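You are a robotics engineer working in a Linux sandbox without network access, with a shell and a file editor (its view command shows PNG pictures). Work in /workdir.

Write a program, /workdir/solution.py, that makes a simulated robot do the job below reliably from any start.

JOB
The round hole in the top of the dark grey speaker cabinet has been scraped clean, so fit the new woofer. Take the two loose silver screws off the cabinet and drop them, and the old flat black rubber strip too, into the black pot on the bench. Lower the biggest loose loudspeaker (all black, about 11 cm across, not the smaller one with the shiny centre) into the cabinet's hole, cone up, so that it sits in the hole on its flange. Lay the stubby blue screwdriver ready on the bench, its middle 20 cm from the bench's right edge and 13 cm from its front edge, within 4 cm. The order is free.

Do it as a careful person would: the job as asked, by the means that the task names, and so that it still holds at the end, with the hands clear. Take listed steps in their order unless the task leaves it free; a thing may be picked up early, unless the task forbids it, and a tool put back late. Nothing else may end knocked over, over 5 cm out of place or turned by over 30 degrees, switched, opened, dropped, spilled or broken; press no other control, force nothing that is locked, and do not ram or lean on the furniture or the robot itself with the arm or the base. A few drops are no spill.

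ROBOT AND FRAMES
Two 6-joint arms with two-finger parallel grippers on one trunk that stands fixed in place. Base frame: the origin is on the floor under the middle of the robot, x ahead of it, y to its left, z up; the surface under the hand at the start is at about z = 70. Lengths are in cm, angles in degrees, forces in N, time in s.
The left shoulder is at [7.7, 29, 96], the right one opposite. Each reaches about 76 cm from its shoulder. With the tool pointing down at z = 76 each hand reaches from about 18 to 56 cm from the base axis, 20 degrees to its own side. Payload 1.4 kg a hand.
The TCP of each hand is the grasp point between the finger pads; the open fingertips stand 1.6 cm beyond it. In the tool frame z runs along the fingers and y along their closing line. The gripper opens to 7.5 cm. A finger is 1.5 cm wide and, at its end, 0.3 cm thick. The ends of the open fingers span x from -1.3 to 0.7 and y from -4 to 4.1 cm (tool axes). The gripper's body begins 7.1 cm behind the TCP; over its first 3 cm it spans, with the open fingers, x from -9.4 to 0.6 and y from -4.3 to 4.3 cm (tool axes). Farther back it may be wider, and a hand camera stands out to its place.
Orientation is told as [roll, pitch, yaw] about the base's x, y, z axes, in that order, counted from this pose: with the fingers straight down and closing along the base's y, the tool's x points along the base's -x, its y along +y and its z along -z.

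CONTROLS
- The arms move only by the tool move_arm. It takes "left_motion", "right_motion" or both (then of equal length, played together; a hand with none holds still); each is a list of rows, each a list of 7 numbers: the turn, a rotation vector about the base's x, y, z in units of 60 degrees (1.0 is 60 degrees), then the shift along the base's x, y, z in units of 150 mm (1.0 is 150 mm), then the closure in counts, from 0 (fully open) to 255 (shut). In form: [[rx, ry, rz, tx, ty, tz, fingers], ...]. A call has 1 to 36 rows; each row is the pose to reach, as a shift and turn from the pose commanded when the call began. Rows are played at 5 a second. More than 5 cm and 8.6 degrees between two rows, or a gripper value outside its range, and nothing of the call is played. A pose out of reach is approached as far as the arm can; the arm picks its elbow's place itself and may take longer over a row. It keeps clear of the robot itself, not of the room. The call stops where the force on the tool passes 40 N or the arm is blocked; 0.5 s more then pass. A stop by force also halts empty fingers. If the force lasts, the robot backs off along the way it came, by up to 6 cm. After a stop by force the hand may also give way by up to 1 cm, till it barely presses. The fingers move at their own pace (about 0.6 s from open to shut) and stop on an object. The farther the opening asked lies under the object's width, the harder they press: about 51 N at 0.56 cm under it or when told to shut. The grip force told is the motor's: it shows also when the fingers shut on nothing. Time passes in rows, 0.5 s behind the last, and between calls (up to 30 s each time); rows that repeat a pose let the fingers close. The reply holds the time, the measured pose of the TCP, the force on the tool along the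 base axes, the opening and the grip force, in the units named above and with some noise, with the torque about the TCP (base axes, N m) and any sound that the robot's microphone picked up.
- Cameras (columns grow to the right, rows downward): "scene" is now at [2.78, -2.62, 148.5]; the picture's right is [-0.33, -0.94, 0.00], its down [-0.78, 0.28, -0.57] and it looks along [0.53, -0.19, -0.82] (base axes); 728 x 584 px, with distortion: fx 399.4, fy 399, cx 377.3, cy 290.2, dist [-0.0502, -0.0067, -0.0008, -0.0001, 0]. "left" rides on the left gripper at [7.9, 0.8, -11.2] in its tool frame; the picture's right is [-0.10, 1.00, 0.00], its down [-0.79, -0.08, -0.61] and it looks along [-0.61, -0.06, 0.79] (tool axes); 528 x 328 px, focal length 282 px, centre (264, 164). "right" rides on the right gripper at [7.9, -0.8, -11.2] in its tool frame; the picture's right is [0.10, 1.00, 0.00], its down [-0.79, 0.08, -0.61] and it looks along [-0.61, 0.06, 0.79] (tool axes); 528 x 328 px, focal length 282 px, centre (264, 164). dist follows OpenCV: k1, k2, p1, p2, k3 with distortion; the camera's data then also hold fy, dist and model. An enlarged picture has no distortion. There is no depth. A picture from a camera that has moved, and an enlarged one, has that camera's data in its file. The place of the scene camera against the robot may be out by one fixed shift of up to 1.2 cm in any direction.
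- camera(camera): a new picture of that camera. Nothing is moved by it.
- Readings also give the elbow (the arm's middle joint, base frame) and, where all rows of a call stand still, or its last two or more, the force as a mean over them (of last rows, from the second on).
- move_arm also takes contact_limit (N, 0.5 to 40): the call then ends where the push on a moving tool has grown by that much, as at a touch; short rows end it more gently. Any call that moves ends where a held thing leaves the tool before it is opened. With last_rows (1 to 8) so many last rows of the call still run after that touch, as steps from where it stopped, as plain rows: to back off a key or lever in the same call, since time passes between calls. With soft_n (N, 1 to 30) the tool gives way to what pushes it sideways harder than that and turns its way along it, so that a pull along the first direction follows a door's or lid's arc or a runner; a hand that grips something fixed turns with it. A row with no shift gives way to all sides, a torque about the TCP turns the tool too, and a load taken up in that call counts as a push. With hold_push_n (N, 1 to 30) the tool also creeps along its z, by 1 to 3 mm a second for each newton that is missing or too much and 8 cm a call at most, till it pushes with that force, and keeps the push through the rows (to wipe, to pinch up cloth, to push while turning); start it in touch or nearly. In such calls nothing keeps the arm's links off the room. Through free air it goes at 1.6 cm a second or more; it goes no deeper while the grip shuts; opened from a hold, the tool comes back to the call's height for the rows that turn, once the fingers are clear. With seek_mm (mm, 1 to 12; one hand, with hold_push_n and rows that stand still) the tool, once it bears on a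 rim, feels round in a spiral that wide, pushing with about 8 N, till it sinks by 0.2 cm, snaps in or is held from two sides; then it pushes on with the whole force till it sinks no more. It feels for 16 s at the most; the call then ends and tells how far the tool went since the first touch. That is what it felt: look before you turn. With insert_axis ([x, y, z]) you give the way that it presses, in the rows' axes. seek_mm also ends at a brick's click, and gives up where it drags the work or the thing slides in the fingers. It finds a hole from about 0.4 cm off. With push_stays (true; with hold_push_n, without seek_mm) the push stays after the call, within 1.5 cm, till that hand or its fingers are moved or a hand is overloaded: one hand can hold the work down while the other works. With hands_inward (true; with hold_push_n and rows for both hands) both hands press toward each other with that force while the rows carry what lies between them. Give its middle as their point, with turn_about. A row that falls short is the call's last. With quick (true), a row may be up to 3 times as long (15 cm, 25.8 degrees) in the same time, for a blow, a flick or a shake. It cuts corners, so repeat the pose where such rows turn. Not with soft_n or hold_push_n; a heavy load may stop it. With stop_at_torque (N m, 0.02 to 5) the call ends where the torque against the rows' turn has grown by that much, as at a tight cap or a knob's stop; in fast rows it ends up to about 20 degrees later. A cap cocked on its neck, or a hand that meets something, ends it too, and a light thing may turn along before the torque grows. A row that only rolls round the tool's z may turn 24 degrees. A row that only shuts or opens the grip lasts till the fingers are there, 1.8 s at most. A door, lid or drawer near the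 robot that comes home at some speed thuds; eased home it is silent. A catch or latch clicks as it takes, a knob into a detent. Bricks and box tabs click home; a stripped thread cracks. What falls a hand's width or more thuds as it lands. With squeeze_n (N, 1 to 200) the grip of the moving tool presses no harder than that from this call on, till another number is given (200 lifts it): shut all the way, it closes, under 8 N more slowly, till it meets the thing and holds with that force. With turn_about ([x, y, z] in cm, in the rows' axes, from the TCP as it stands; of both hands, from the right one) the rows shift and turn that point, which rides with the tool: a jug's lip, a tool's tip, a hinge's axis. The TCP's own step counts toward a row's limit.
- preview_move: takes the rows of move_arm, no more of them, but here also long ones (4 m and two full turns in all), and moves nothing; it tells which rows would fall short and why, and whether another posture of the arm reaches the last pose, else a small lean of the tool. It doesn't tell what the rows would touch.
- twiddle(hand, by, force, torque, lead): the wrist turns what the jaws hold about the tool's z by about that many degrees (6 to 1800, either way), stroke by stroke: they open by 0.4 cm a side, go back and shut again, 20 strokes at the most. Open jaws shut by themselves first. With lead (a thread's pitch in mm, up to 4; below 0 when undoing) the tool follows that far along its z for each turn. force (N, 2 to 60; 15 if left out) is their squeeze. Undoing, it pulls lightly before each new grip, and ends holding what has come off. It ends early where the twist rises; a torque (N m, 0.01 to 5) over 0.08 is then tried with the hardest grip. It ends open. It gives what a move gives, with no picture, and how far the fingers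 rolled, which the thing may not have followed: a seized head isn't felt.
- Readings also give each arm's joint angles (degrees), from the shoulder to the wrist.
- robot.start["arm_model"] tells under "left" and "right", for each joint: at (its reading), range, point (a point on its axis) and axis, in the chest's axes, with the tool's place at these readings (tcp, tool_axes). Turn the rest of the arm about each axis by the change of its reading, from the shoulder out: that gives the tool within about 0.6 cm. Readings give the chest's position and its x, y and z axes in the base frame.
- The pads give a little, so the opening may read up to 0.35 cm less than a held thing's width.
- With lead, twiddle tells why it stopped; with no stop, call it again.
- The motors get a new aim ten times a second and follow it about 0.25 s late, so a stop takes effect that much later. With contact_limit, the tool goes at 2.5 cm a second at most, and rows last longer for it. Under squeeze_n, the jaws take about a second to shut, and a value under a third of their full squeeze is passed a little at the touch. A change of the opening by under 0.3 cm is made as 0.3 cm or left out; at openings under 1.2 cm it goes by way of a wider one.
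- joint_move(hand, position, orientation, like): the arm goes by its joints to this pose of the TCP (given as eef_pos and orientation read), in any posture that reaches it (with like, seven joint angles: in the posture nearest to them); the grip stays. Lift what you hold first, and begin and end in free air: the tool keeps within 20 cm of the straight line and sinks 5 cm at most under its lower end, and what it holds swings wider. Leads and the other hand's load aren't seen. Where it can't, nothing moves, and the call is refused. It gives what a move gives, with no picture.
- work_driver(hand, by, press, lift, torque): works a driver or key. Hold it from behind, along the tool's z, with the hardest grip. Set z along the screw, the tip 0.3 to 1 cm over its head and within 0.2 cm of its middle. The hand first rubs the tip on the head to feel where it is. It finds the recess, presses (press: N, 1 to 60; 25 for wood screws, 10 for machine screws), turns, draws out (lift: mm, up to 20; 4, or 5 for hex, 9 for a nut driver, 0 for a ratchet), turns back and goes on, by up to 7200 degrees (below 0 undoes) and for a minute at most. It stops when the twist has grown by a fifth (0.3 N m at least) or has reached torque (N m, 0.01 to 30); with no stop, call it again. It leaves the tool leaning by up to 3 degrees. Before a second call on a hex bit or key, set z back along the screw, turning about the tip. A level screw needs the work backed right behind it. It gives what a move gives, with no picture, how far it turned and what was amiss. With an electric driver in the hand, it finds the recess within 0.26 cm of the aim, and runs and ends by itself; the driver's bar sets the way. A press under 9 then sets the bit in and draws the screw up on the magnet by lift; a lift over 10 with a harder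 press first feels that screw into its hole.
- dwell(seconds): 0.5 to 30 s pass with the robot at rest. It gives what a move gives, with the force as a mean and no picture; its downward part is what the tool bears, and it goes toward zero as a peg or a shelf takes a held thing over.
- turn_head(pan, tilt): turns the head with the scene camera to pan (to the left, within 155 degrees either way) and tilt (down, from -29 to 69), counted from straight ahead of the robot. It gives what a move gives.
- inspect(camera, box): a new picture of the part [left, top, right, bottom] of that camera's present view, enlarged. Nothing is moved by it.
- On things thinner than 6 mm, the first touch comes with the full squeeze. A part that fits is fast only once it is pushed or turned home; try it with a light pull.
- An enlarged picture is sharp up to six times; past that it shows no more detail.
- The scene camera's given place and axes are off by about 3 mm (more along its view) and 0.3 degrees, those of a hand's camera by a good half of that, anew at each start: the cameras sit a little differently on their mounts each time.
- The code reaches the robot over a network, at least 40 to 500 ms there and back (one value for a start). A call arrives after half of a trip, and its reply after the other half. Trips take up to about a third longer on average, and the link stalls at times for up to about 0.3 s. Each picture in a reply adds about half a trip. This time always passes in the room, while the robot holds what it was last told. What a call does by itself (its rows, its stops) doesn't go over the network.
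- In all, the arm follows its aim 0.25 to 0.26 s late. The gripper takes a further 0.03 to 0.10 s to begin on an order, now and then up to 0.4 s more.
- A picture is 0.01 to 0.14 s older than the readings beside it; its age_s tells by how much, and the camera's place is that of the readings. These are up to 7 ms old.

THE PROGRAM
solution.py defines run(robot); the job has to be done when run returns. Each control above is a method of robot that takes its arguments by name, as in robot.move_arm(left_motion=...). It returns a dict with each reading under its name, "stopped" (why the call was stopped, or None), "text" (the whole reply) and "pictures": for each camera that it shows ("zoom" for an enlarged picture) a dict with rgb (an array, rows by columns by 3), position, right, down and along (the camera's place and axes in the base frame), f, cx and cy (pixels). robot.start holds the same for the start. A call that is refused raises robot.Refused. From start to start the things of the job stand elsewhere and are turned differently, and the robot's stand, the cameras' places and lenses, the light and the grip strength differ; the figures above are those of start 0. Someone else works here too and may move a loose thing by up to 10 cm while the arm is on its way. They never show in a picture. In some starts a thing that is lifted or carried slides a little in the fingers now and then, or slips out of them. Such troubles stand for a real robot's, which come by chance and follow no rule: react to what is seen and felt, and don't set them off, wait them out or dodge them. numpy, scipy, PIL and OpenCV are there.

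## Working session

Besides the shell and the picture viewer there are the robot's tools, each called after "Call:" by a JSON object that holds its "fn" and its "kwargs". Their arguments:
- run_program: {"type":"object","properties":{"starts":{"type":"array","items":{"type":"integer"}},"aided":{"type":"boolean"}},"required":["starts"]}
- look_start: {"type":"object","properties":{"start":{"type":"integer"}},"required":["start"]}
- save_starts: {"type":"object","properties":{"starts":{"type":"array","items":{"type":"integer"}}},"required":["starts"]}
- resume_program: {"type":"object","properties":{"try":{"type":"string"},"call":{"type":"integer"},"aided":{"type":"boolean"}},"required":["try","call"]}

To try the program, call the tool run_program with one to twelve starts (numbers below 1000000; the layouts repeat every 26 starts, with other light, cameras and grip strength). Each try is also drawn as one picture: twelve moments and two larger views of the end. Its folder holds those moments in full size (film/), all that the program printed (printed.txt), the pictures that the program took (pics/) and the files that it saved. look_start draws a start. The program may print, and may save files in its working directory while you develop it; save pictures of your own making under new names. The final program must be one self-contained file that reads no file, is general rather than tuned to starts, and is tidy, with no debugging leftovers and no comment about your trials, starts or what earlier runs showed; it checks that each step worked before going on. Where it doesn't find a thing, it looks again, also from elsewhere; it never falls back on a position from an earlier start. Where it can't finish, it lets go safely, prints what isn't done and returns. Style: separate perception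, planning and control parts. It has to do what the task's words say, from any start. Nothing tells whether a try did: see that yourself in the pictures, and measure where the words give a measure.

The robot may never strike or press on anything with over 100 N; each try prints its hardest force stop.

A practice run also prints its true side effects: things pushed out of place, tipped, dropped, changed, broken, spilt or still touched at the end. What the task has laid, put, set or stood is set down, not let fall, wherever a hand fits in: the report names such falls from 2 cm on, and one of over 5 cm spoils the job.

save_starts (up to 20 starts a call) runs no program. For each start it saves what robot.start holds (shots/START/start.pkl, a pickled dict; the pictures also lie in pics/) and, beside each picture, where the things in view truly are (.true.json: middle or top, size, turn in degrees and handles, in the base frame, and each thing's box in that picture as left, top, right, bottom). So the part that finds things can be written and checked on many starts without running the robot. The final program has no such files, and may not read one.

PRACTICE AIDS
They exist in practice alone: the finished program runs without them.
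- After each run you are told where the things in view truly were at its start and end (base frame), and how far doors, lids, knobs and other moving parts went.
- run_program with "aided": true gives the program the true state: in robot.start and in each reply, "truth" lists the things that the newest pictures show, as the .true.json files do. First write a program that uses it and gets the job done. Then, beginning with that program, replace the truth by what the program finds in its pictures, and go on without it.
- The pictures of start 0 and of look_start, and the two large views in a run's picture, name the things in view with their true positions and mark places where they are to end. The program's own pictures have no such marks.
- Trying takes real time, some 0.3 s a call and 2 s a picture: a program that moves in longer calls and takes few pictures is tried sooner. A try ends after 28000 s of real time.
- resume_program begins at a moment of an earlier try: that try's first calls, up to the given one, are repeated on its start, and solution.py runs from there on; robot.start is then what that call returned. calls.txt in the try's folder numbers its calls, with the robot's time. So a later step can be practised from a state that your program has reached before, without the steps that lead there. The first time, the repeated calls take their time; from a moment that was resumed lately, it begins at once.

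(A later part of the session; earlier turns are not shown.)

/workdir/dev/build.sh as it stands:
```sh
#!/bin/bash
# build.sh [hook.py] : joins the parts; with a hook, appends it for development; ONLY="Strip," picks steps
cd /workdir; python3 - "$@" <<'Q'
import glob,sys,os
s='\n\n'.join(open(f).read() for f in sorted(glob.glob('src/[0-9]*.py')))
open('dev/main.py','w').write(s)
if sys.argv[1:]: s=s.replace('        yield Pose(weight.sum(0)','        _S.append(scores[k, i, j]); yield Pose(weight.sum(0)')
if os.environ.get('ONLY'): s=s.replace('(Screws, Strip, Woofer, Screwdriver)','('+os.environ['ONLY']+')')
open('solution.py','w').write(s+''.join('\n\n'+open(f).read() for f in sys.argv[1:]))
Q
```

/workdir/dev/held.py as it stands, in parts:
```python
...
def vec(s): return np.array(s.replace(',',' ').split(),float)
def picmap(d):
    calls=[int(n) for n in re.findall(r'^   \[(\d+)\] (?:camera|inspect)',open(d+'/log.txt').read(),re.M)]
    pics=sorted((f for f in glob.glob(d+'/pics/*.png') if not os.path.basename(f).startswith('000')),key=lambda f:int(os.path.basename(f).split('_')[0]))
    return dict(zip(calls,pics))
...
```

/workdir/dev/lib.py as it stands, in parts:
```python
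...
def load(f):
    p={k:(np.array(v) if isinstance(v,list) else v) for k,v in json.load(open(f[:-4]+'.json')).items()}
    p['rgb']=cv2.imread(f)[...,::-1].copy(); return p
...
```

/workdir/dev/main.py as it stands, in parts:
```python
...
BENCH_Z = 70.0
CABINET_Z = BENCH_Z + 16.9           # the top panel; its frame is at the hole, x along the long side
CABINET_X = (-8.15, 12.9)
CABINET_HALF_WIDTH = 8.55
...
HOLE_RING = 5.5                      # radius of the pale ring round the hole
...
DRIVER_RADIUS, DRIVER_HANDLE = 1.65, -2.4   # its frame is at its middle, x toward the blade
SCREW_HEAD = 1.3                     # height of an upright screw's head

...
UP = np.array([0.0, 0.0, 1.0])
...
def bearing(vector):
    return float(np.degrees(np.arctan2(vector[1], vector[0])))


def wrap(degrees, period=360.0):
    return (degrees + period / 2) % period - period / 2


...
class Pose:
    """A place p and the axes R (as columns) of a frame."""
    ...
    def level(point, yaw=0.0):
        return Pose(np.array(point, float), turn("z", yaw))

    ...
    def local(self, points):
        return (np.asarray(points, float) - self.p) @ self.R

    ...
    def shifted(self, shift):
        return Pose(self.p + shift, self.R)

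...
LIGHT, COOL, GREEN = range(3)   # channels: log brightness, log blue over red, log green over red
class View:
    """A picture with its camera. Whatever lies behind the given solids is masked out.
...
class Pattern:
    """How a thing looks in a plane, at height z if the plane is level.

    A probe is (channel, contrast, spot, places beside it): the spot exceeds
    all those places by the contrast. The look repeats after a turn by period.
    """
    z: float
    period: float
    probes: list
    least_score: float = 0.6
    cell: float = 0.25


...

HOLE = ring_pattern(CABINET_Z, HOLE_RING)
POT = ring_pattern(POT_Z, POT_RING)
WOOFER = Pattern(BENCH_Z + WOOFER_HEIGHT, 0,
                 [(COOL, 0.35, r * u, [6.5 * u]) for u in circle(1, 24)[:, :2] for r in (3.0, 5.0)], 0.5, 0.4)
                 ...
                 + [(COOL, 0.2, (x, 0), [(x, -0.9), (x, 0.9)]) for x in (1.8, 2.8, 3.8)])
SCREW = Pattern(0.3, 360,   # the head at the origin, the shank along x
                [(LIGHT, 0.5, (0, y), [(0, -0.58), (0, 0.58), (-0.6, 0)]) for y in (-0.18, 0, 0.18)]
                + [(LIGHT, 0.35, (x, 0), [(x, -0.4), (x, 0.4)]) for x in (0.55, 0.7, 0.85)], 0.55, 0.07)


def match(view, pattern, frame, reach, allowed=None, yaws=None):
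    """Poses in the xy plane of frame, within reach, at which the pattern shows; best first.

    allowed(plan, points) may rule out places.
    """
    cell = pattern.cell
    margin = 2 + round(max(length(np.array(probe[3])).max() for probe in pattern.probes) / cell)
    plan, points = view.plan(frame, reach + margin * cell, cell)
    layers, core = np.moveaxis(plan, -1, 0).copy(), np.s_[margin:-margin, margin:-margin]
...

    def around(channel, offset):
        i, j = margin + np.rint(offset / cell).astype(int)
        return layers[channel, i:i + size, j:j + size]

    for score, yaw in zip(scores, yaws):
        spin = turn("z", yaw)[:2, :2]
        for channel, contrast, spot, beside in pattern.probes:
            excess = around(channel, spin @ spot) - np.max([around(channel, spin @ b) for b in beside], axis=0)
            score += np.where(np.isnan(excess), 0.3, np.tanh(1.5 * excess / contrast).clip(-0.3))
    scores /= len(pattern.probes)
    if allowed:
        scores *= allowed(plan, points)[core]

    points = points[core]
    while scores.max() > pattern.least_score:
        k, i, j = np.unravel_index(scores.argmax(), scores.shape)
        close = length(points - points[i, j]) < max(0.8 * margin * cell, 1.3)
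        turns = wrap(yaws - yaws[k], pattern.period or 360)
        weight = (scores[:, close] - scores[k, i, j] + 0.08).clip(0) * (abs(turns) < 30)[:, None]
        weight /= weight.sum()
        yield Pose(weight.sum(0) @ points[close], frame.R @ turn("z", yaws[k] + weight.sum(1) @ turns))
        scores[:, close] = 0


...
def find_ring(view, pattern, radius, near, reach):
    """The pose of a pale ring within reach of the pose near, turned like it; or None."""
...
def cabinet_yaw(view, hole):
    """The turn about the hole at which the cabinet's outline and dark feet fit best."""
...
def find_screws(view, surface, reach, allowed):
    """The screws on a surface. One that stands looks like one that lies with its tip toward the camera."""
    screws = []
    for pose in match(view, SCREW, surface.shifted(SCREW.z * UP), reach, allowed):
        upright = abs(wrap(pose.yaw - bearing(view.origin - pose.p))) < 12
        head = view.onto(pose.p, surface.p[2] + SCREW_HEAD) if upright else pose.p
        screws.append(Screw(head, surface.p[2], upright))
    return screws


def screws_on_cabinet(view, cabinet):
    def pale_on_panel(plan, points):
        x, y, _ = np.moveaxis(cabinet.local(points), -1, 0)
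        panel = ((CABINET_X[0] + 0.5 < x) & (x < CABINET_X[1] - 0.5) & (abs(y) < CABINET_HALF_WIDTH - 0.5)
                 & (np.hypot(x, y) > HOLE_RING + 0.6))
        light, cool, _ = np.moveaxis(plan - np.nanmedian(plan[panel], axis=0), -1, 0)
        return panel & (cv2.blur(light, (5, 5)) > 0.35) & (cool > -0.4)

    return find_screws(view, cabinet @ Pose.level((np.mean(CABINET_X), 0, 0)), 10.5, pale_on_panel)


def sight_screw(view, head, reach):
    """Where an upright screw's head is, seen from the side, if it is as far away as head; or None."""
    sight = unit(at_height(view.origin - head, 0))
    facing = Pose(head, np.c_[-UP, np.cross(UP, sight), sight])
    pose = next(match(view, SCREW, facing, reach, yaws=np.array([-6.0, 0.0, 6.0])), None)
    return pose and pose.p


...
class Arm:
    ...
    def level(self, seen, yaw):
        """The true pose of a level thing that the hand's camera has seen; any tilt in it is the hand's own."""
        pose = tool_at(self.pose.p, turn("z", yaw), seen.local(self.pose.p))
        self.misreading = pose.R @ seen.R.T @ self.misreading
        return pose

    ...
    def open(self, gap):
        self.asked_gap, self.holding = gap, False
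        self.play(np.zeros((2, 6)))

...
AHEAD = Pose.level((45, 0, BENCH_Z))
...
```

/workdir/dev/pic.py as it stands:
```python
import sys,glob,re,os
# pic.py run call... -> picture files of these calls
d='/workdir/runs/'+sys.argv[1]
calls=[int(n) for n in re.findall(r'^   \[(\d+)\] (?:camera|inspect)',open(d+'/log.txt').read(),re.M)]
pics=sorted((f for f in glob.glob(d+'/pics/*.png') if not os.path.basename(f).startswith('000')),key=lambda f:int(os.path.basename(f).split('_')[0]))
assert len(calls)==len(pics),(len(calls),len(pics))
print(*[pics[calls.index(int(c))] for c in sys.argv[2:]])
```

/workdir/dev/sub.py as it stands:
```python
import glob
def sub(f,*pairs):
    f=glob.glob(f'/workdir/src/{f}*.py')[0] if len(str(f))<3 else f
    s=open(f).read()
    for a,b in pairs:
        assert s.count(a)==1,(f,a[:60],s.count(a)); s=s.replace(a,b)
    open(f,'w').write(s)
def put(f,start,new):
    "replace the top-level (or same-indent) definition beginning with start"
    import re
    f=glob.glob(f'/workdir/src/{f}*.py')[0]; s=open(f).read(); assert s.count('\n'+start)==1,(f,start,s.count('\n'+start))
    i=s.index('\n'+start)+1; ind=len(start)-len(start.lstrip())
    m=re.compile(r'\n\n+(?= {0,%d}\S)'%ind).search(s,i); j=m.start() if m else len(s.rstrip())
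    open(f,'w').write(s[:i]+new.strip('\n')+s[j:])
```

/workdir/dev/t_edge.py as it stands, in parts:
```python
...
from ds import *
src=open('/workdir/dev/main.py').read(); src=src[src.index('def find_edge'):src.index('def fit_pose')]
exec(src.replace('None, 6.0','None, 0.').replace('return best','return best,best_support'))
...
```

View /tmp/m.png

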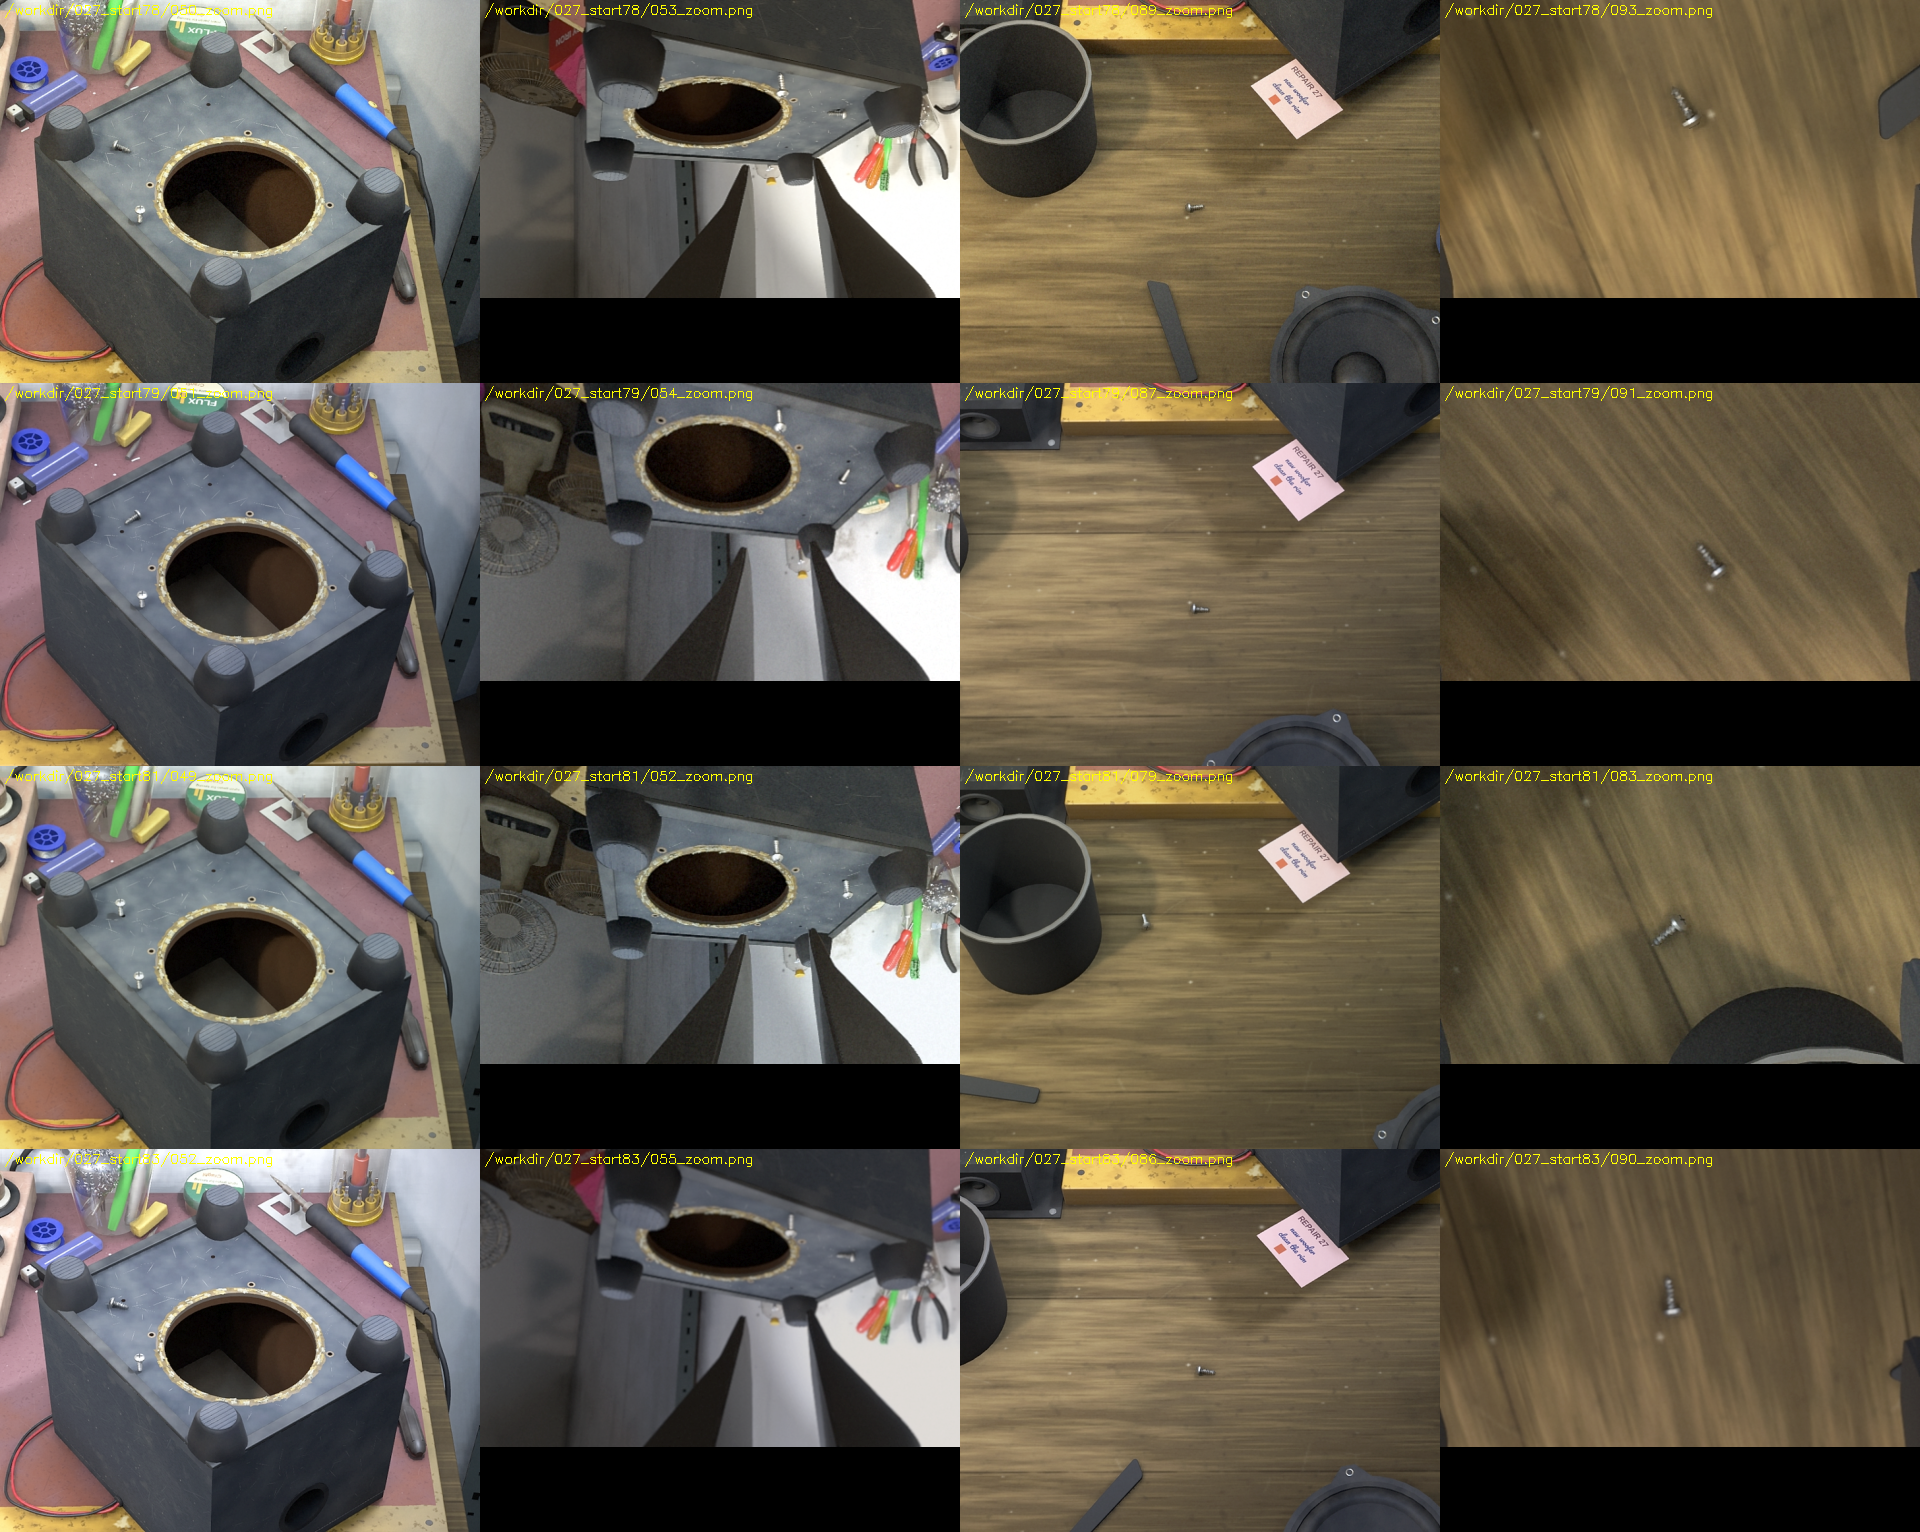

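```bash
cd /workdir && bash dev/build.sh dev/hook.py && cat dev/held.py | head -30 && cat > dev/t_ly.py <<'Q'
import sys; sys.path.insert(0,'/workdir/dev')
from main import *
from lib import load
import subprocess
def pic(run,call): return subprocess.check_output(['python3','dev/pic.py',run,str(call)]).decode().strip()
def V(f,cam='scene'): return View(cam,load(f),[],(0.3,0.7))
def cab(v):
    h=find_ring(v,HOLE,HOLE_RING,AHEAD,60); return h and Pose.level(h.p,cabinet_yaw(v,h.p))
if __name__=='__main__':
  rows=[]
  for run,c in (('027_start78',38),('027_start79',39),('027_start83',39),('022_start57',32),('022_start60',72)):
    v=V(pic(run,c)); C=cab(v); plan,pts=v.plan(C@Pose.level((2.4,0,.25)),11,0.07)
    plan=np.nan_to_num(plan); med=ndimage.median_filter(plan,(21,21,1)); d=plan-med
    odd=cv2.GaussianBlur(abs(d[...,0]),(0,0),1.5)
    rows.append(np.vstack([128+200*d[...,0],128+500*d[...,1],500*odd]))
  cv2.imwrite('/tmp/m.png',np.hstack(rows).clip(0,255).astype(np.uint8))
Q
python3 dev/t_ly.py
```

```text
import sys,glob,re,os; sys.path.insert(0,'/workdir/dev')
from main import *
from lib import load
np.set_printoptions(precision=1,suppress=True)
def vec(s): return np.array(s.replace(',',' ').split(),float)
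def picmap(d):
    calls=[int(n) for n in re.findall(r'^   \[(\d+)\] (?:camera|inspect)',open(d+'/log.txt').read(),re.M)]
    pics=sorted((f for f in glob.glob(d+'/pics/*.png') if not os.path.basename(f).startswith('000')),key=lambda f:int(os.path.basename(f).split('_')[0]))
    return dict(zip(calls,pics))
def cases(pat):
  for d in sorted(glob.glob(pat)):
    P=picmap(d); mode=None; cur=None; out=[]; T=None
    for l in open(d+'/log.txt'):
        if l.startswith('##'): mode=l.split()[1]
        if mode=='Worker.Woofer.take' and '   plan ' in l: skew,roll=map(int,re.search(r'> (-?\d+) (-?\d+) ',l).groups())
        m=re.search(r'\] ([lr]) \d+r.*-> \[(.*?)\] az(-?\d+)/(\d+)',l)
        if m: last=m.groups()
        m=re.search(r'\[(\d+)\] inspect scene',l)
        if m and mode=='Worker.Woofer.put':
            out.append(dict(f=P[int(m[1])],hand={'l':'left','r':'right'}[last[0]],tool=Pose(vec(last[1]),tool_axes(int(last[2]),int(last[3]),roll)),skew=skew,roll=roll,true=T))
        m=re.search(r'TRUE new four-inch woofer \[(.*?)\] (\S+) (\S+)',l)
        if m:
            T=(vec(m[1]),float(m[2]),float(m[3]))
            if out and mode=='Worker.Woofer.put': out[-1]['true']=T
    yield from out
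def view(c):
    j,_=skeleton(c['hand'],posture(c['hand'],c['tool']))
    return View('scene',load(c['f']),finger_solids(c['tool'],.2)+arm_solids(j,c['tool'])+[(np.array([j[0]-5*UP,j[1]]),6.)],(.3,.7))
if __name__=='__main__':
  for c in cases('/workdir/runs/022_*'):
```

View /tmp/m.png

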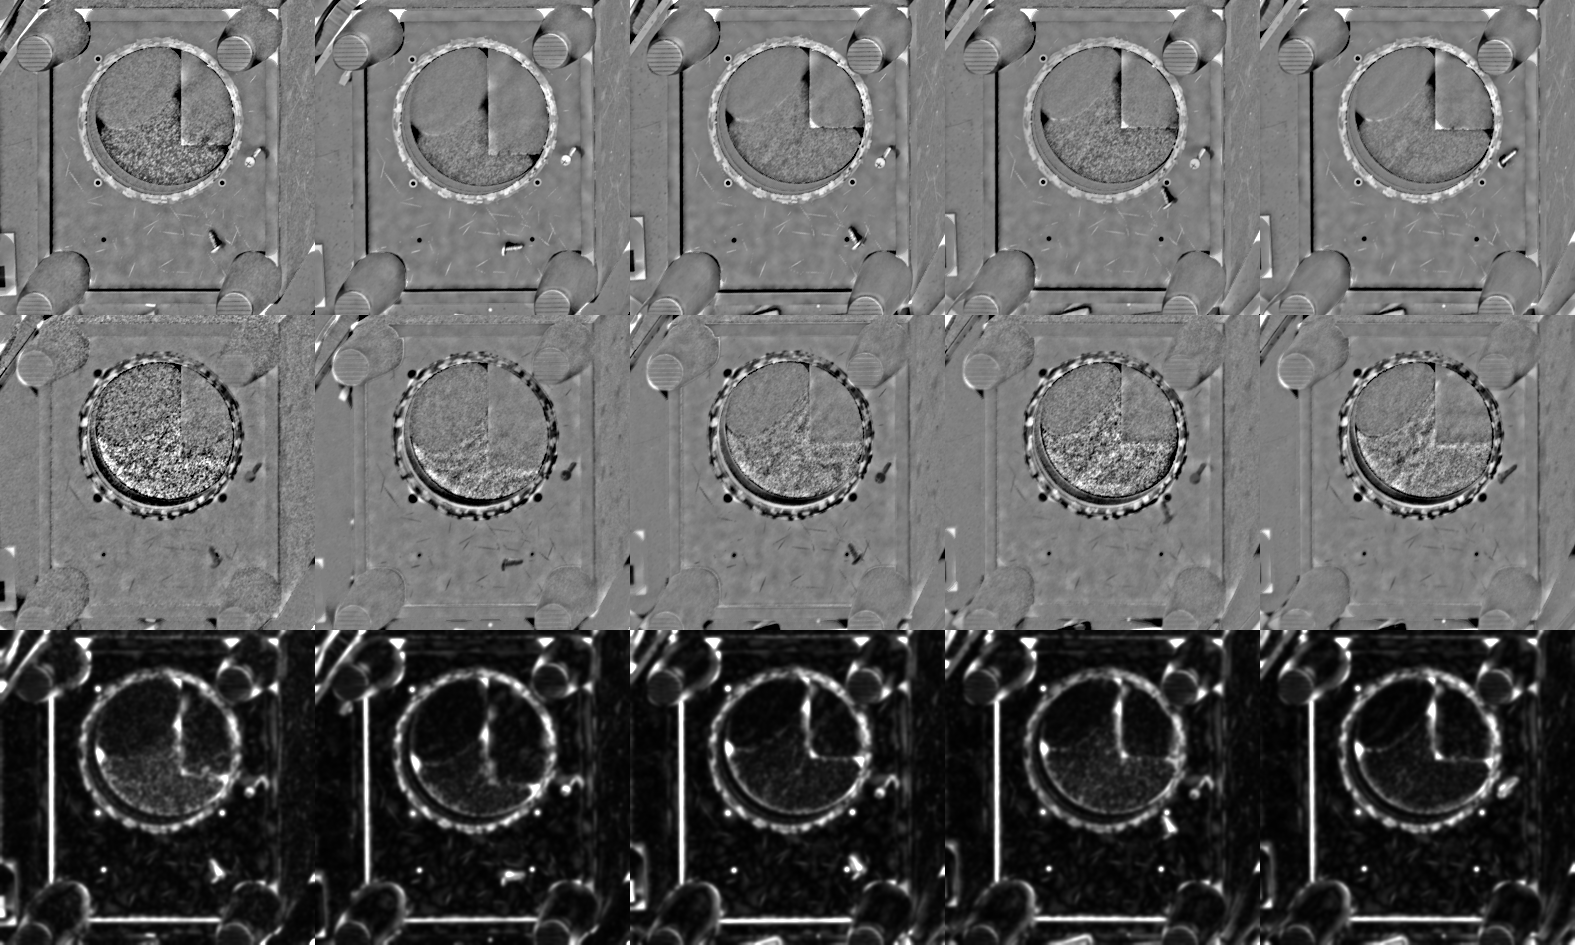

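```bash
cd /workdir && python3 - <<'Q'
import sys; sys.path.insert(0,'dev')
from sub import *
sub('2',('''            excess = around(channel, spin @ spot) - np.max([around(channel, spin @ b) for b in beside], axis=0)
            score += np.where(np.isnan(excess), 0.3, np.tanh(1.5 * excess / contrast).clip(-0.3))
''','''            excess = np.min([(around(channel, spin @ spot) - around(channel, spin @ b)) / contrast for b in beside], 0)
            score += np.where(np.isnan(excess), 0.3, np.tanh(1.5 * excess).clip(-0.3))
'''),
('''    A probe is (channel, contrast, spot, places beside it): the spot exceeds
    all those places by the contrast. The look repeats after a turn by period.''','''    A probe is (channel, contrast, spot, places beside it): the spot differs from
    all those places by the contrast. The look repeats after a turn by period.'''),
('''SCREW = Pattern(0.3, 360,   # the head at the origin, the shank along x
                [(LIGHT, 0.5, (0, y), [(0, -0.58), (0, 0.58), (-0.6, 0)]) for y in (-0.18, 0, 0.18)]
                + [(LIGHT, 0.35, (x, 0), [(x, -0.4), (x, 0.4)]) for x in (0.55, 0.7, 0.85)], 0.55, 0.07)
''','''SHINING_SCREW = screw_pattern(LIGHT, 0.5)
SCREW_ON_PANEL = screw_pattern(COOL, -0.15)
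SCREW_ON_WOOD = Pattern(BENCH_Z + SCREW_RADIUS, 180,
                        [(COOL, 0.35, (x, 0), [(x, -0.7), (x, 0.7), (-1.3, 0), (1.3, 0)]) for x in (-0.36, 0, 0.36)],
                        0.4, 0.12)
'''),
('''

HOLE = ring''','''

def screw_pattern(channel, contrast):
    """The head at the origin, the shank along x."""
    return Pattern(CABINET_Z + SCREW_RADIUS, 360,
                   [(channel, contrast, (0, y), [(0, -0.58), (0, 0.58), (-0.6, 0)]) for y in (-0.18, 0, 0.18)]
                   + [(channel, 0.7 * contrast, (x, 0), [(x, -0.4), (x, 0.4)]) for x in (0.55, 0.7, 0.85)], 0.55, 0.07)


HOLE = ring'''),
('match(view, SCREW, surface.shifted(SCREW.z * UP)','match(view, SHINING_SCREW, surface.shifted(SCREW_RADIUS * UP)'),
('match(view, SCREW, facing','match(view, SHINING_SCREW, facing'))
sub('1',('SCREW_HEAD = 1.3                     # height of an upright screw\'s head','SCREW_RADIUS, SCREW_HEAD = 0.3, 1.3  # heights of the head\'s middle when it lies and when it stands'))
Q
bash dev/build.sh dev/hook.py; cat > dev/t_ly2.py <<'Q'
from t_ly import *
from held import picmap,vec
import re,glob,pickle
from multiprocessing import Pool
import main
np.set_printoptions(precision=2,suppress=True,linewidth=200)
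src=open('/workdir/dev/main.py').read()
import inspect
exec(inspect.getsource(match).replace('def match','def match2').replace('yield Pose(','yield scores[k,i,j],Pose('))
def cases():
  for d in sorted(glob.glob('/workdir/runs/02[2-9]_*')):
    try: P=picmap(d)
    except Exception: continue
    last=None
    for l in open(d+'/log.txt'):
        m=re.search(r'\[(\d+)\] inspect scene',l)
        if m: last=int(m[1])
        if 'screws_on_cabinet' in l:
            m=re.search(r'<\[(.*?)\] y(-?\d+)',l); yield d[-11:],last,P[last],vec(m[1]),int(m[2])
def job(c):
    d,call,f,p,y=c; v=V(f); C=Pose.level(p,y)
    def panel(plan,points):
        x, y, _ = np.moveaxis(C.local(points), -1, 0)
        return ((CABINET_X[0] + 0.5 < x) & (x < CABINET_X[1] - 0.5) & (abs(y) < CABINET_HALF_WIDTH - 0.5) & (np.hypot(x, y) > HOLE_RING + 0.6))
    def al(plan,points):
        m=panel(plan,points); light, cool, _ = np.moveaxis(plan - np.nanmedian(plan[m], axis=0), -1, 0)
        return m&(cool>-0.3)
    old=screws_on_cabinet(v,C)
    r=list(match2(v,replace(SCREW_ON_PANEL,least_score=.3),C@Pose.level((2.4,0,.3)),10.5,al))
    return f'{d} {call} pale {len(old)} {[int(s.upright) for s in old]} | '+' '.join(f'{s:.2f}@{C.local(q.p)[0]:.1f},{C.local(q.p)[1]:.1f}/{wrap(q.yaw-bearing(v.origin-q.p)):.0f}' for s,q in r[:4])
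if __name__=='__main__':
    for r in Pool(8).map(job,list(cases())): print(r)
Q
python3 dev/t_ly2.py | cut -c1-120 | awk 'NR%1==0' | head -90
```

```text
022_start54 8 pale 2 [1, 1] | 0.97@7.5,5.7/-0 0.94@2.6,6.6/2 0.90@4.5,-4.1/10 0.82@-4.6,-4.5/-66
022_start54 37 pale 1 [1] | 0.95@2.9,6.6/0 0.93@4.3,-4.4/-3 0.84@-4.7,-4.4/-63 0.84@-4.4,4.4/177
022_start54 62 pale 0 [] | 0.92@4.2,-4.4/-3 0.84@-4.7,-4.4/-68 0.83@-4.5,4.4/179 0.76@-4.4,7.1/-19
022_start57 9 pale 2 [1, 1] | 0.95@7.7,5.5/-1 0.92@2.9,6.6/2 0.90@-4.8,-4.1/-106 0.85@3.9,4.7/108
022_start57 32 pale 1 [1] | 0.93@4.9,4.4/17 0.91@2.9,6.5/2 0.87@-4.8,-4.1/-106 0.81@-4.3,7.0/-21
022_start57 62 pale 0 [] | 0.93@4.9,4.4/17 0.87@-4.8,-4.1/-106 0.79@-4.4,7.0/-21 0.73@4.3,-4.3/-1
022_start57 68 pale 0 [] | 0.93@4.9,4.3/16 0.89@-4.8,-4.1/-106 0.86@-4.3,6.9/-24 0.76@4.3,-4.3/1
022_start57 74 pale 0 [] | 0.92@4.9,4.4/17 0.86@-4.8,-4.1/-106 0.81@-4.3,7.0/-20 0.77@4.3,-4.3/1
022_start57 80 pale 0 [] | 0.93@4.9,4.4/17 0.90@-4.8,-4.1/-106 0.80@-4.4,7.0/-17 0.78@4.3,-4.3/-1
022_start57 86 pale 0 [] | 0.93@4.9,4.4/17 0.88@-4.8,-4.1/-106 0.79@-4.4,7.0/-20 0.73@4.3,-4.3/-1
022_start57 92 pale 0 [] | 0.94@4.9,4.4/17 0.87@-4.8,-4.1/-106 0.81@-4.4,7.0/-20 0.77@4.3,-4.3/1
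022_start59 9 pale 2 [1, 1] | 0.98@4.4,-4.2/6 0.97@7.5,5.7/0 0.95@2.6,6.6/4 0.79@-4.6,-4.5/-59
022_start59 35 pale 1 [1] | 0.97@4.3,-4.3/8 0.95@2.8,6.5/5 0.84@4.4,4.7/76 0.82@-4.7,-4.3/-56
022_start59 68 pale 0 [] | 0.97@4.3,-4.3/8 0.82@4.4,4.7/76 0.82@-4.7,-4.3/-56 0.81@-4.5,6.9/-20
022_start60 9 pale 2 [1, 1] | 0.97@7.7,5.5/-1 0.94@2.9,6.5/2 0.86@-4.6,-4.3/-57 0.85@4.3,-4.3/2
022_start60 43 pale 1 [1] | 0.94@2.9,6.6/3 0.88@4.3,-4.3/3 0.85@-4.7,-4.4/-68 0.82@-4.4,7.0/-21
022_start60 72 pale 0 [] | 0.93@2.7,6.0/-26 0.89@4.3,-4.3/3 0.84@-4.7,-4.4/-66 0.83@-4.4,7.0/-20
022_start60 78 pale 0 [] | 0.93@2.7,6.0/-27 0.90@4.3,-4.3/3 0.84@-4.7,-4.4/-66 0.83@-4.3,7.0/-21
022_start60 84 pale 0 [] | 0.92@2.7,6.0/-26 0.87@4.3,-4.3/2 0.85@-4.7,-4.4/-68 0.84@-4.4,7.0/-20
022_start60 90 pale 0 [] | 0.92@2.7,6.0/-27 0.87@4.3,-4.3/2 0.84@-4.7,-4.4/-67 0.84@-4.4,7.0/-21
022_start60 96 pale 0 [] | 0.92@2.7,6.0/-26 0.86@4.3,-4.3/2 0.85@-4.7,-4.4/-68 0.81@-4.4,7.0/-20
022_start60 102 pale 0 [] | 0.92@2.7,6.0/-26 0.87@4.3,-4.3/3 0.85@-4.7,-4.4/-68 0.80@-4.3,7.0/-21
022_start61 9 pale 2 [1, 1] | 0.97@7.7,5.5/3 0.95@2.9,6.5/6 0.88@4.3,-4.3/4 0.85@-4.7,-4.4/-63
022_start61 37 pale 1 [1] | 0.95@2.9,6.5/6 0.88@4.3,-4.3/2 0.86@-4.7,-4.4/-63 0.77@4.0,4.7/111
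022_start61 65 pale 0 [] | 0.90@4.3,-4.3/3 0.86@-4.7,-4.4/-63 0.77@3.9,4.7/111 0.73@-4.2,6.6/-18
022_start62 9 pale 2 [1, 1] | 0.97@7.5,5.7/2 0.96@4.5,-4.2/6 0.94@2.6,6.6/4 0.83@-4.5,-4.5/-56
022_start62 37 pale 1 [1] | 0.97@4.4,-4.2/5 0.94@2.6,6.6/4 0.87@-4.4,-4.4/-43 0.81@-4.6,6.6/-23
022_start62 70 pale 0 [] | 0.97@4.4,-4.2/4 0.81@-4.6,6.6/-21 0.76@-4.5,-4.5/-57 0.75@1.4,5.9/117
022_start68 9 pale 2 [1, 1] | 0.97@7.6,5.5/0 0.96@4.3,-4.3/5 0.94@2.7,6.5/3 0.79@-4.6,-4.3/-51
022_start68 40 pale 1 [1] | 0.96@4.3,-4.3/5 0.94@2.7,6.5/2 0.83@-4.6,-4.4/-55 0.76@4.4,4.7/76
022_start68 69 pale 0 [] | 0.97@4.3,-4.3/5 0.82@-4.6,-4.3/-53 0.77@1.6,5.9/114 0.77@4.4,4.7/76
022_start69 9 pale 2 [1, 1] | 0.98@7.7,5.5/-1 0.97@2.8,6.6/-0 0.97@4.3,-4.3/4 0.87@-4.5,7.0/-18
022_start69 38 pale 1 [1] | 0.97@2.8,6.6/0 0.96@4.3,-4.3/4 0.82@-4.4,7.1/-16 0.79@4.0,4.7/105
022_start69 66 pale 0 [] | 0.95@4.3,-4.3/3 0.82@-4.5,7.0/-18 0.81@-4.6,-4.3/-47 0.74@-6.7,-5.1/-134
025_start54 8 pale 2 [1, 1] | 0.97@7.4,5.7/0 0.94@2.6,6.6/2 0.85@4.5,-4.2/6 0.81@-4.6,-4.5/-66
025_start54 33 pale 1 [1] | 0.95@4.4,-4.2/2 0.95@2.6,6.7/0 0.84@-4.6,-4.6/-71 0.82@-4.6,4.3/178
025_start54 56 pale 0 [] | 0.92@4.4,-4.2/2 0.82@-4.6,4.3/178 0.81@-4.6,-4.5/-66 0.75@3.9,4.8/102
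025_start57 9 pale 2 [1, 1] | 0.95@7.7,5.5/-1 0.92@2.9,6.6/2 0.90@-4.8,-4.1/-106 0.85@3.9,4.7/108
025_start57 38 pale 1 [1] | 0.92@2.9,6.6/1 0.89@-4.8,-4.1/-106 0.84@3.9,4.7/108 0.79@-4.3,7.0/-22
025_start57 67 pale 0 [] | 0.87@-4.8,-4.1/-106 0.83@3.9,4.7/108 0.81@-4.3,7.0/-22 0.75@4.3,-4.3/2
025_start60 9 pale 2 [1, 1] | 0.97@7.7,5.5/-1 0.94@2.9,6.5/2 0.86@-4.6,-4.3/-58 0.85@4.3,-4.3/2
025_start60 36 pale 1 [1] | 0.94@2.9,6.6/3 0.86@4.3,-4.3/2 0.85@-4.7,-4.4/-68 0.80@-4.4,7.0/-19
025_start60 66 pale 0 [] | 0.86@-4.7,-4.4/-68 0.86@4.3,-4.3/2 0.81@-4.4,7.0/-21 0.77@3.9,4.8/111
025_start61 9 pale 2 [1, 1] | 0.97@7.7,5.5/3 0.95@2.9,6.5/6 0.88@4.3,-4.3/3 0.85@-4.7,-4.4/-63
025_start61 38 pale 1 [1] | 0.95@2.9,6.5/6 0.88@4.3,-4.3/5 0.85@-4.7,-4.4/-63 0.84@4.4,4.8/74
025_start61 66 pale 0 [] | 0.89@4.3,-4.3/5 0.86@-4.7,-4.4/-63 0.79@4.4,4.8/74 0.78@-4.4,6.8/-21
025_start68 9 pale 2 [1, 1] | 0.97@7.6,5.5/0 0.96@4.3,-4.3/5 0.94@2.7,6.5/2 0.82@-4.6,-4.3/-53
025_start68 38 pale 1 [1] | 0.97@4.3,-4.3/5 0.94@2.7,6.5/3 0.83@-4.6,-4.4/-53 0.77@4.0,4.7/114
025_start68 68 pale 0 [] | 0.95@4.3,-4.3/5 0.83@-4.7,-4.4/-60 0.79@1.6,5.9/114 0.75@4.0,4.7/113
025_start69 9 pale 2 [1, 1] | 0.99@7.7,5.5/-0 0.97@2.8,6.6/1 0.94@4.3,-4.3/0 0.90@-4.6,7.1/-18
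025_start69 40 pale 1 [1] | 0.97@2.8,6.6/1 0.95@4.3,-4.3/2 0.81@-4.8,-4.1/-105 0.79@-4.5,7.0/-20
025_start69 71 pale 0 [] | 0.94@4.3,-4.3/0 0.83@-4.5,7.1/-17 0.80@-4.8,-4.0/-105 0.79@1.6,5.9/109
027_start78 9 pale 2 [1, 1] | 0.96@7.7,5.5/3 0.93@2.8,6.6/7 0.89@4.3,-4.3/4 0.85@-4.4,6.8/-22
027_start78 47 pale 1 [1] | 0.94@2.8,6.6/8 0.93@4.3,-4.3/3 0.92@8.6,4.2/62 0.86@-4.4,6.8/-19
027_start79 10 pale 2 [1, 1] | 0.98@7.5,5.6/-0 0.98@2.6,6.6/2 0.92@4.4,-4.3/5 0.85@-4.6,-4.4/-56
027_start79 49 pale 2 [1, 0] | 0.98@2.6,6.6/1 0.95@8.9,2.2/-41 0.93@4.4,-4.3/5 0.84@-4.6,-4.4/-55
027_start81 9 pale 2 [1, 1] | 0.97@7.6,5.6/-1 0.97@4.3,-4.3/2 0.95@2.8,6.6/2 0.86@-4.7,-4.5/-67
027_start81 47 pale 2 [1, 1] | 0.97@4.3,-4.3/1 0.95@2.8,6.6/2 0.94@9.5,3.6/2 0.84@8.3,4.3/-174
027_start83 9 pale 2 [1, 1] | 0.99@7.7,5.5/-1 0.98@2.8,6.6/1 0.97@4.3,-4.3/1 0.83@-4.6,-4.4/-63
027_start83 48 pale 1 [1] | 0.98@2.8,6.6/2 0.97@4.3,-4.3/1 0.93@8.5,5.0/54 0.84@-4.7,-4.4/-66
```

```bash
cd /workdir && python3 - <<'Q'
import sys; sys.path.insert(0,'dev')
from sub import *
sub('dev/t_ly2.py',("        return m&(cool>-0.3)\n","""        x, y, _ = np.moveaxis(C.local(points), -1, 0)
        return m&(cool>-0.3)&(np.hypot(abs(x)-4.3,abs(y)-4.3)>0.6)&(cv2.blur(np.float32(light<-0.3),(29,29))<0.3)
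"""),("""    for r in Pool(8).map(job,list(cases())): print(r)""","""    R=Pool(8).map(job,list(cases())); A={}
    for r in R:
        for s,x,y in re.findall(r'([\\d.]+)@(\\S+?),(\\S+?)/',r): A.setdefault((round(float(x)),round(float(y))),[]).append(float(s))
    for k,v in sorted(A.items(),key=lambda kv:-max(kv[1]))[:22]: print(k,len(v),min(v),max(v))"""))
Q
python3 dev/t_ly2.py
```

```text
(8, 6) 17 0.95 0.99
(3, 7) 24 0.92 0.98
(7, 6) 4 0.7 0.97
(3, 6) 18 0.91 0.95
(9, 2) 1 0.95 0.95
(10, 4) 1 0.94 0.94
(8, 5) 2 0.58 0.93
(5, 4) 6 0.9 0.92
(9, 4) 1 0.92 0.92
(6, 5) 1 0.9 0.9
(8, 4) 2 0.69 0.84
(2, 6) 13 0.6 0.82
(-4, 7) 29 0.67 0.8
(-4, 6) 23 0.67 0.78
(1, 6) 4 0.64 0.77
(4, 5) 27 0.65 0.75
(-2, 6) 27 0.59 0.73
(-5, -4) 30 0.66 0.72
(6, 6) 2 0.69 0.72
(-3, 6) 3 0.6 0.68
(-5, 4) 2 0.61 0.65
(-4, -8) 1 0.64 0.64
```

```bash
cd /workdir && ls runs/022_start62 runs/027_start78; cat runs/022_start62/printed.txt | cut -c1-400 | head; grep -l "slipped" runs/*/printed.txt; grep -h -i "thud\|sound" runs/02*/log.txt | sed 's/.*gap//' | cut -c1-150 | sort | uniq -c | sort -rn | head
```

```text
runs/022_start62:
calls.txt
film
film.png
log.txt
pics
printed.txt
solution.py

runs/027_start78:
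calls.txt
film
film.png
log.txt
pics
printed.txt
solution.py
screwdriver: it slipped out of the fingers
runs/014_start40/printed.txt
runs/022_start62/printed.txt
runs/022_start69/printed.txt
runs/026_start59/printed.txt
runs/026_start74/printed.txt
```

```bash
cd /workdir && for r in 022_start62 022_start69 026_start59 026_start74; do echo == $r; grep -B4 -A1 -m1 "slipped" runs/$r/log.txt | sed 's/  */ /g' | cut -c1-150; done; grep -i "thud\|sound\|heard" runs/022_start62/calls.txt | head -3; tail -3 runs/022_start62/calls.txt; grep -A12 -m1 slipped runs/022_start62/log.txt | grep TRUE
```

```text
== 022_start62
## Worker.Screwdriver.put
 plan lay it in its place (1.35 <[38.81 -7.09 71.95] y106 t0.0>)
 [153] r 12r [-8.45 13.31 0.52] -> [39.83 -9.68 78.84] az-164/0 F [3.6, 2.8, -1.5] gap 3.7 
 [154] r 7r [-0.64 -0.32 -4.98] -> [39.72 -9.54 77.11] az34/1 F [0.1, -0.8, 1.3] gap 0.0 stopped in row 4 (right hand): the held thing left the tool; 
 !! Worker.Screwdriver.put it slipped out of the fingers
## Worker.Step.let_go
== 022_start69
 [134] l 9r [-0.11 -2.92 -0.36] -> [35.95 13.2 75.18] az-98/75 F [3.2, 4.5, -2.3] gap 2.66 
 [135] l 3r [-0.22 0.21 0.03] -> [35.55 13.22 75.21] az-98/75 F [4.9, 2.8, -4.8] gap 2.64 
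 [136] l 3r [0. 0. 0.] -> [35.61 13.08 75.95] az-98/77 F [1.7, 0.8, -2.3] gap 0.51 
 [137] l 21r [ 0.04 -0. 13.16] -> [35.54 13.88 86.07] az-99/71 F [-2.3, -1.7, -6.8] gap 0.18 
 !! Worker.Woofer.take it slipped out of the fingers
## Worker.Step.let_go
== 026_start59
 [15] l 2r [0. 0. 0.] -> [24.66 10.03 71.65] az138/11 F [-0.5, 1.4, 7.0] gap 1.88 
 [16] l 14r [0. 0. 0.] -> [24.68 10.02 71.63] az138/11 F [-0.8, 0.1, 9.5] gap 1.88 hold_push_n insert_axis
 [17] l 4r [0. 0. 0.] -> [24.63 10.05 71.65] az138/11 F [-1.2, 1.0, 8.8] gap 1.6 squeeze_n
 [18] l 9r [ 0.13 -0.13 6.59] -> [24.63 10.14 76.45] az138/10 F [0.2, 1.5, -1.6] gap 0.0 
 !! Worker.Strip.take it slipped out of the fingers
## Worker.Step.let_go
== 026_start74
 [16] l 2r [0. 0. 0.] -> [36.81 24.86 71.38] az24/11 F [-3.1, 1.4, 10.0] gap 1.83 
 [17] l 14r [0. 0. 0.] -> [36.81 24.86 71.38] az24/11 F [-2.9, 2.1, 9.4] gap 1.83 hold_push_n insert_axis
 [18] l 4r [0. 0. 0.] -> [36.84 24.86 71.38] az24/11 F [-3.1, 0.1, 9.5] gap 1.32 squeeze_n
 [19] l 9r [ 0.48 -0.08 6.59] -> [37.17 24.63 73.17] az19/11 F [-0.1, 0.1, 0.7] gap 0.0 stopped in row 5 (left hand): the held thing left the tool; th
 !! Worker.Strip.take it slipped out of the fingers
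## Worker.Step.let_go
182 434.9 s inspect
183 436.1 s inspect
184 437.1 s inspect
       TRUE stubby screwdriver [41.0, -21.3, 70.9] -91.0 166
```

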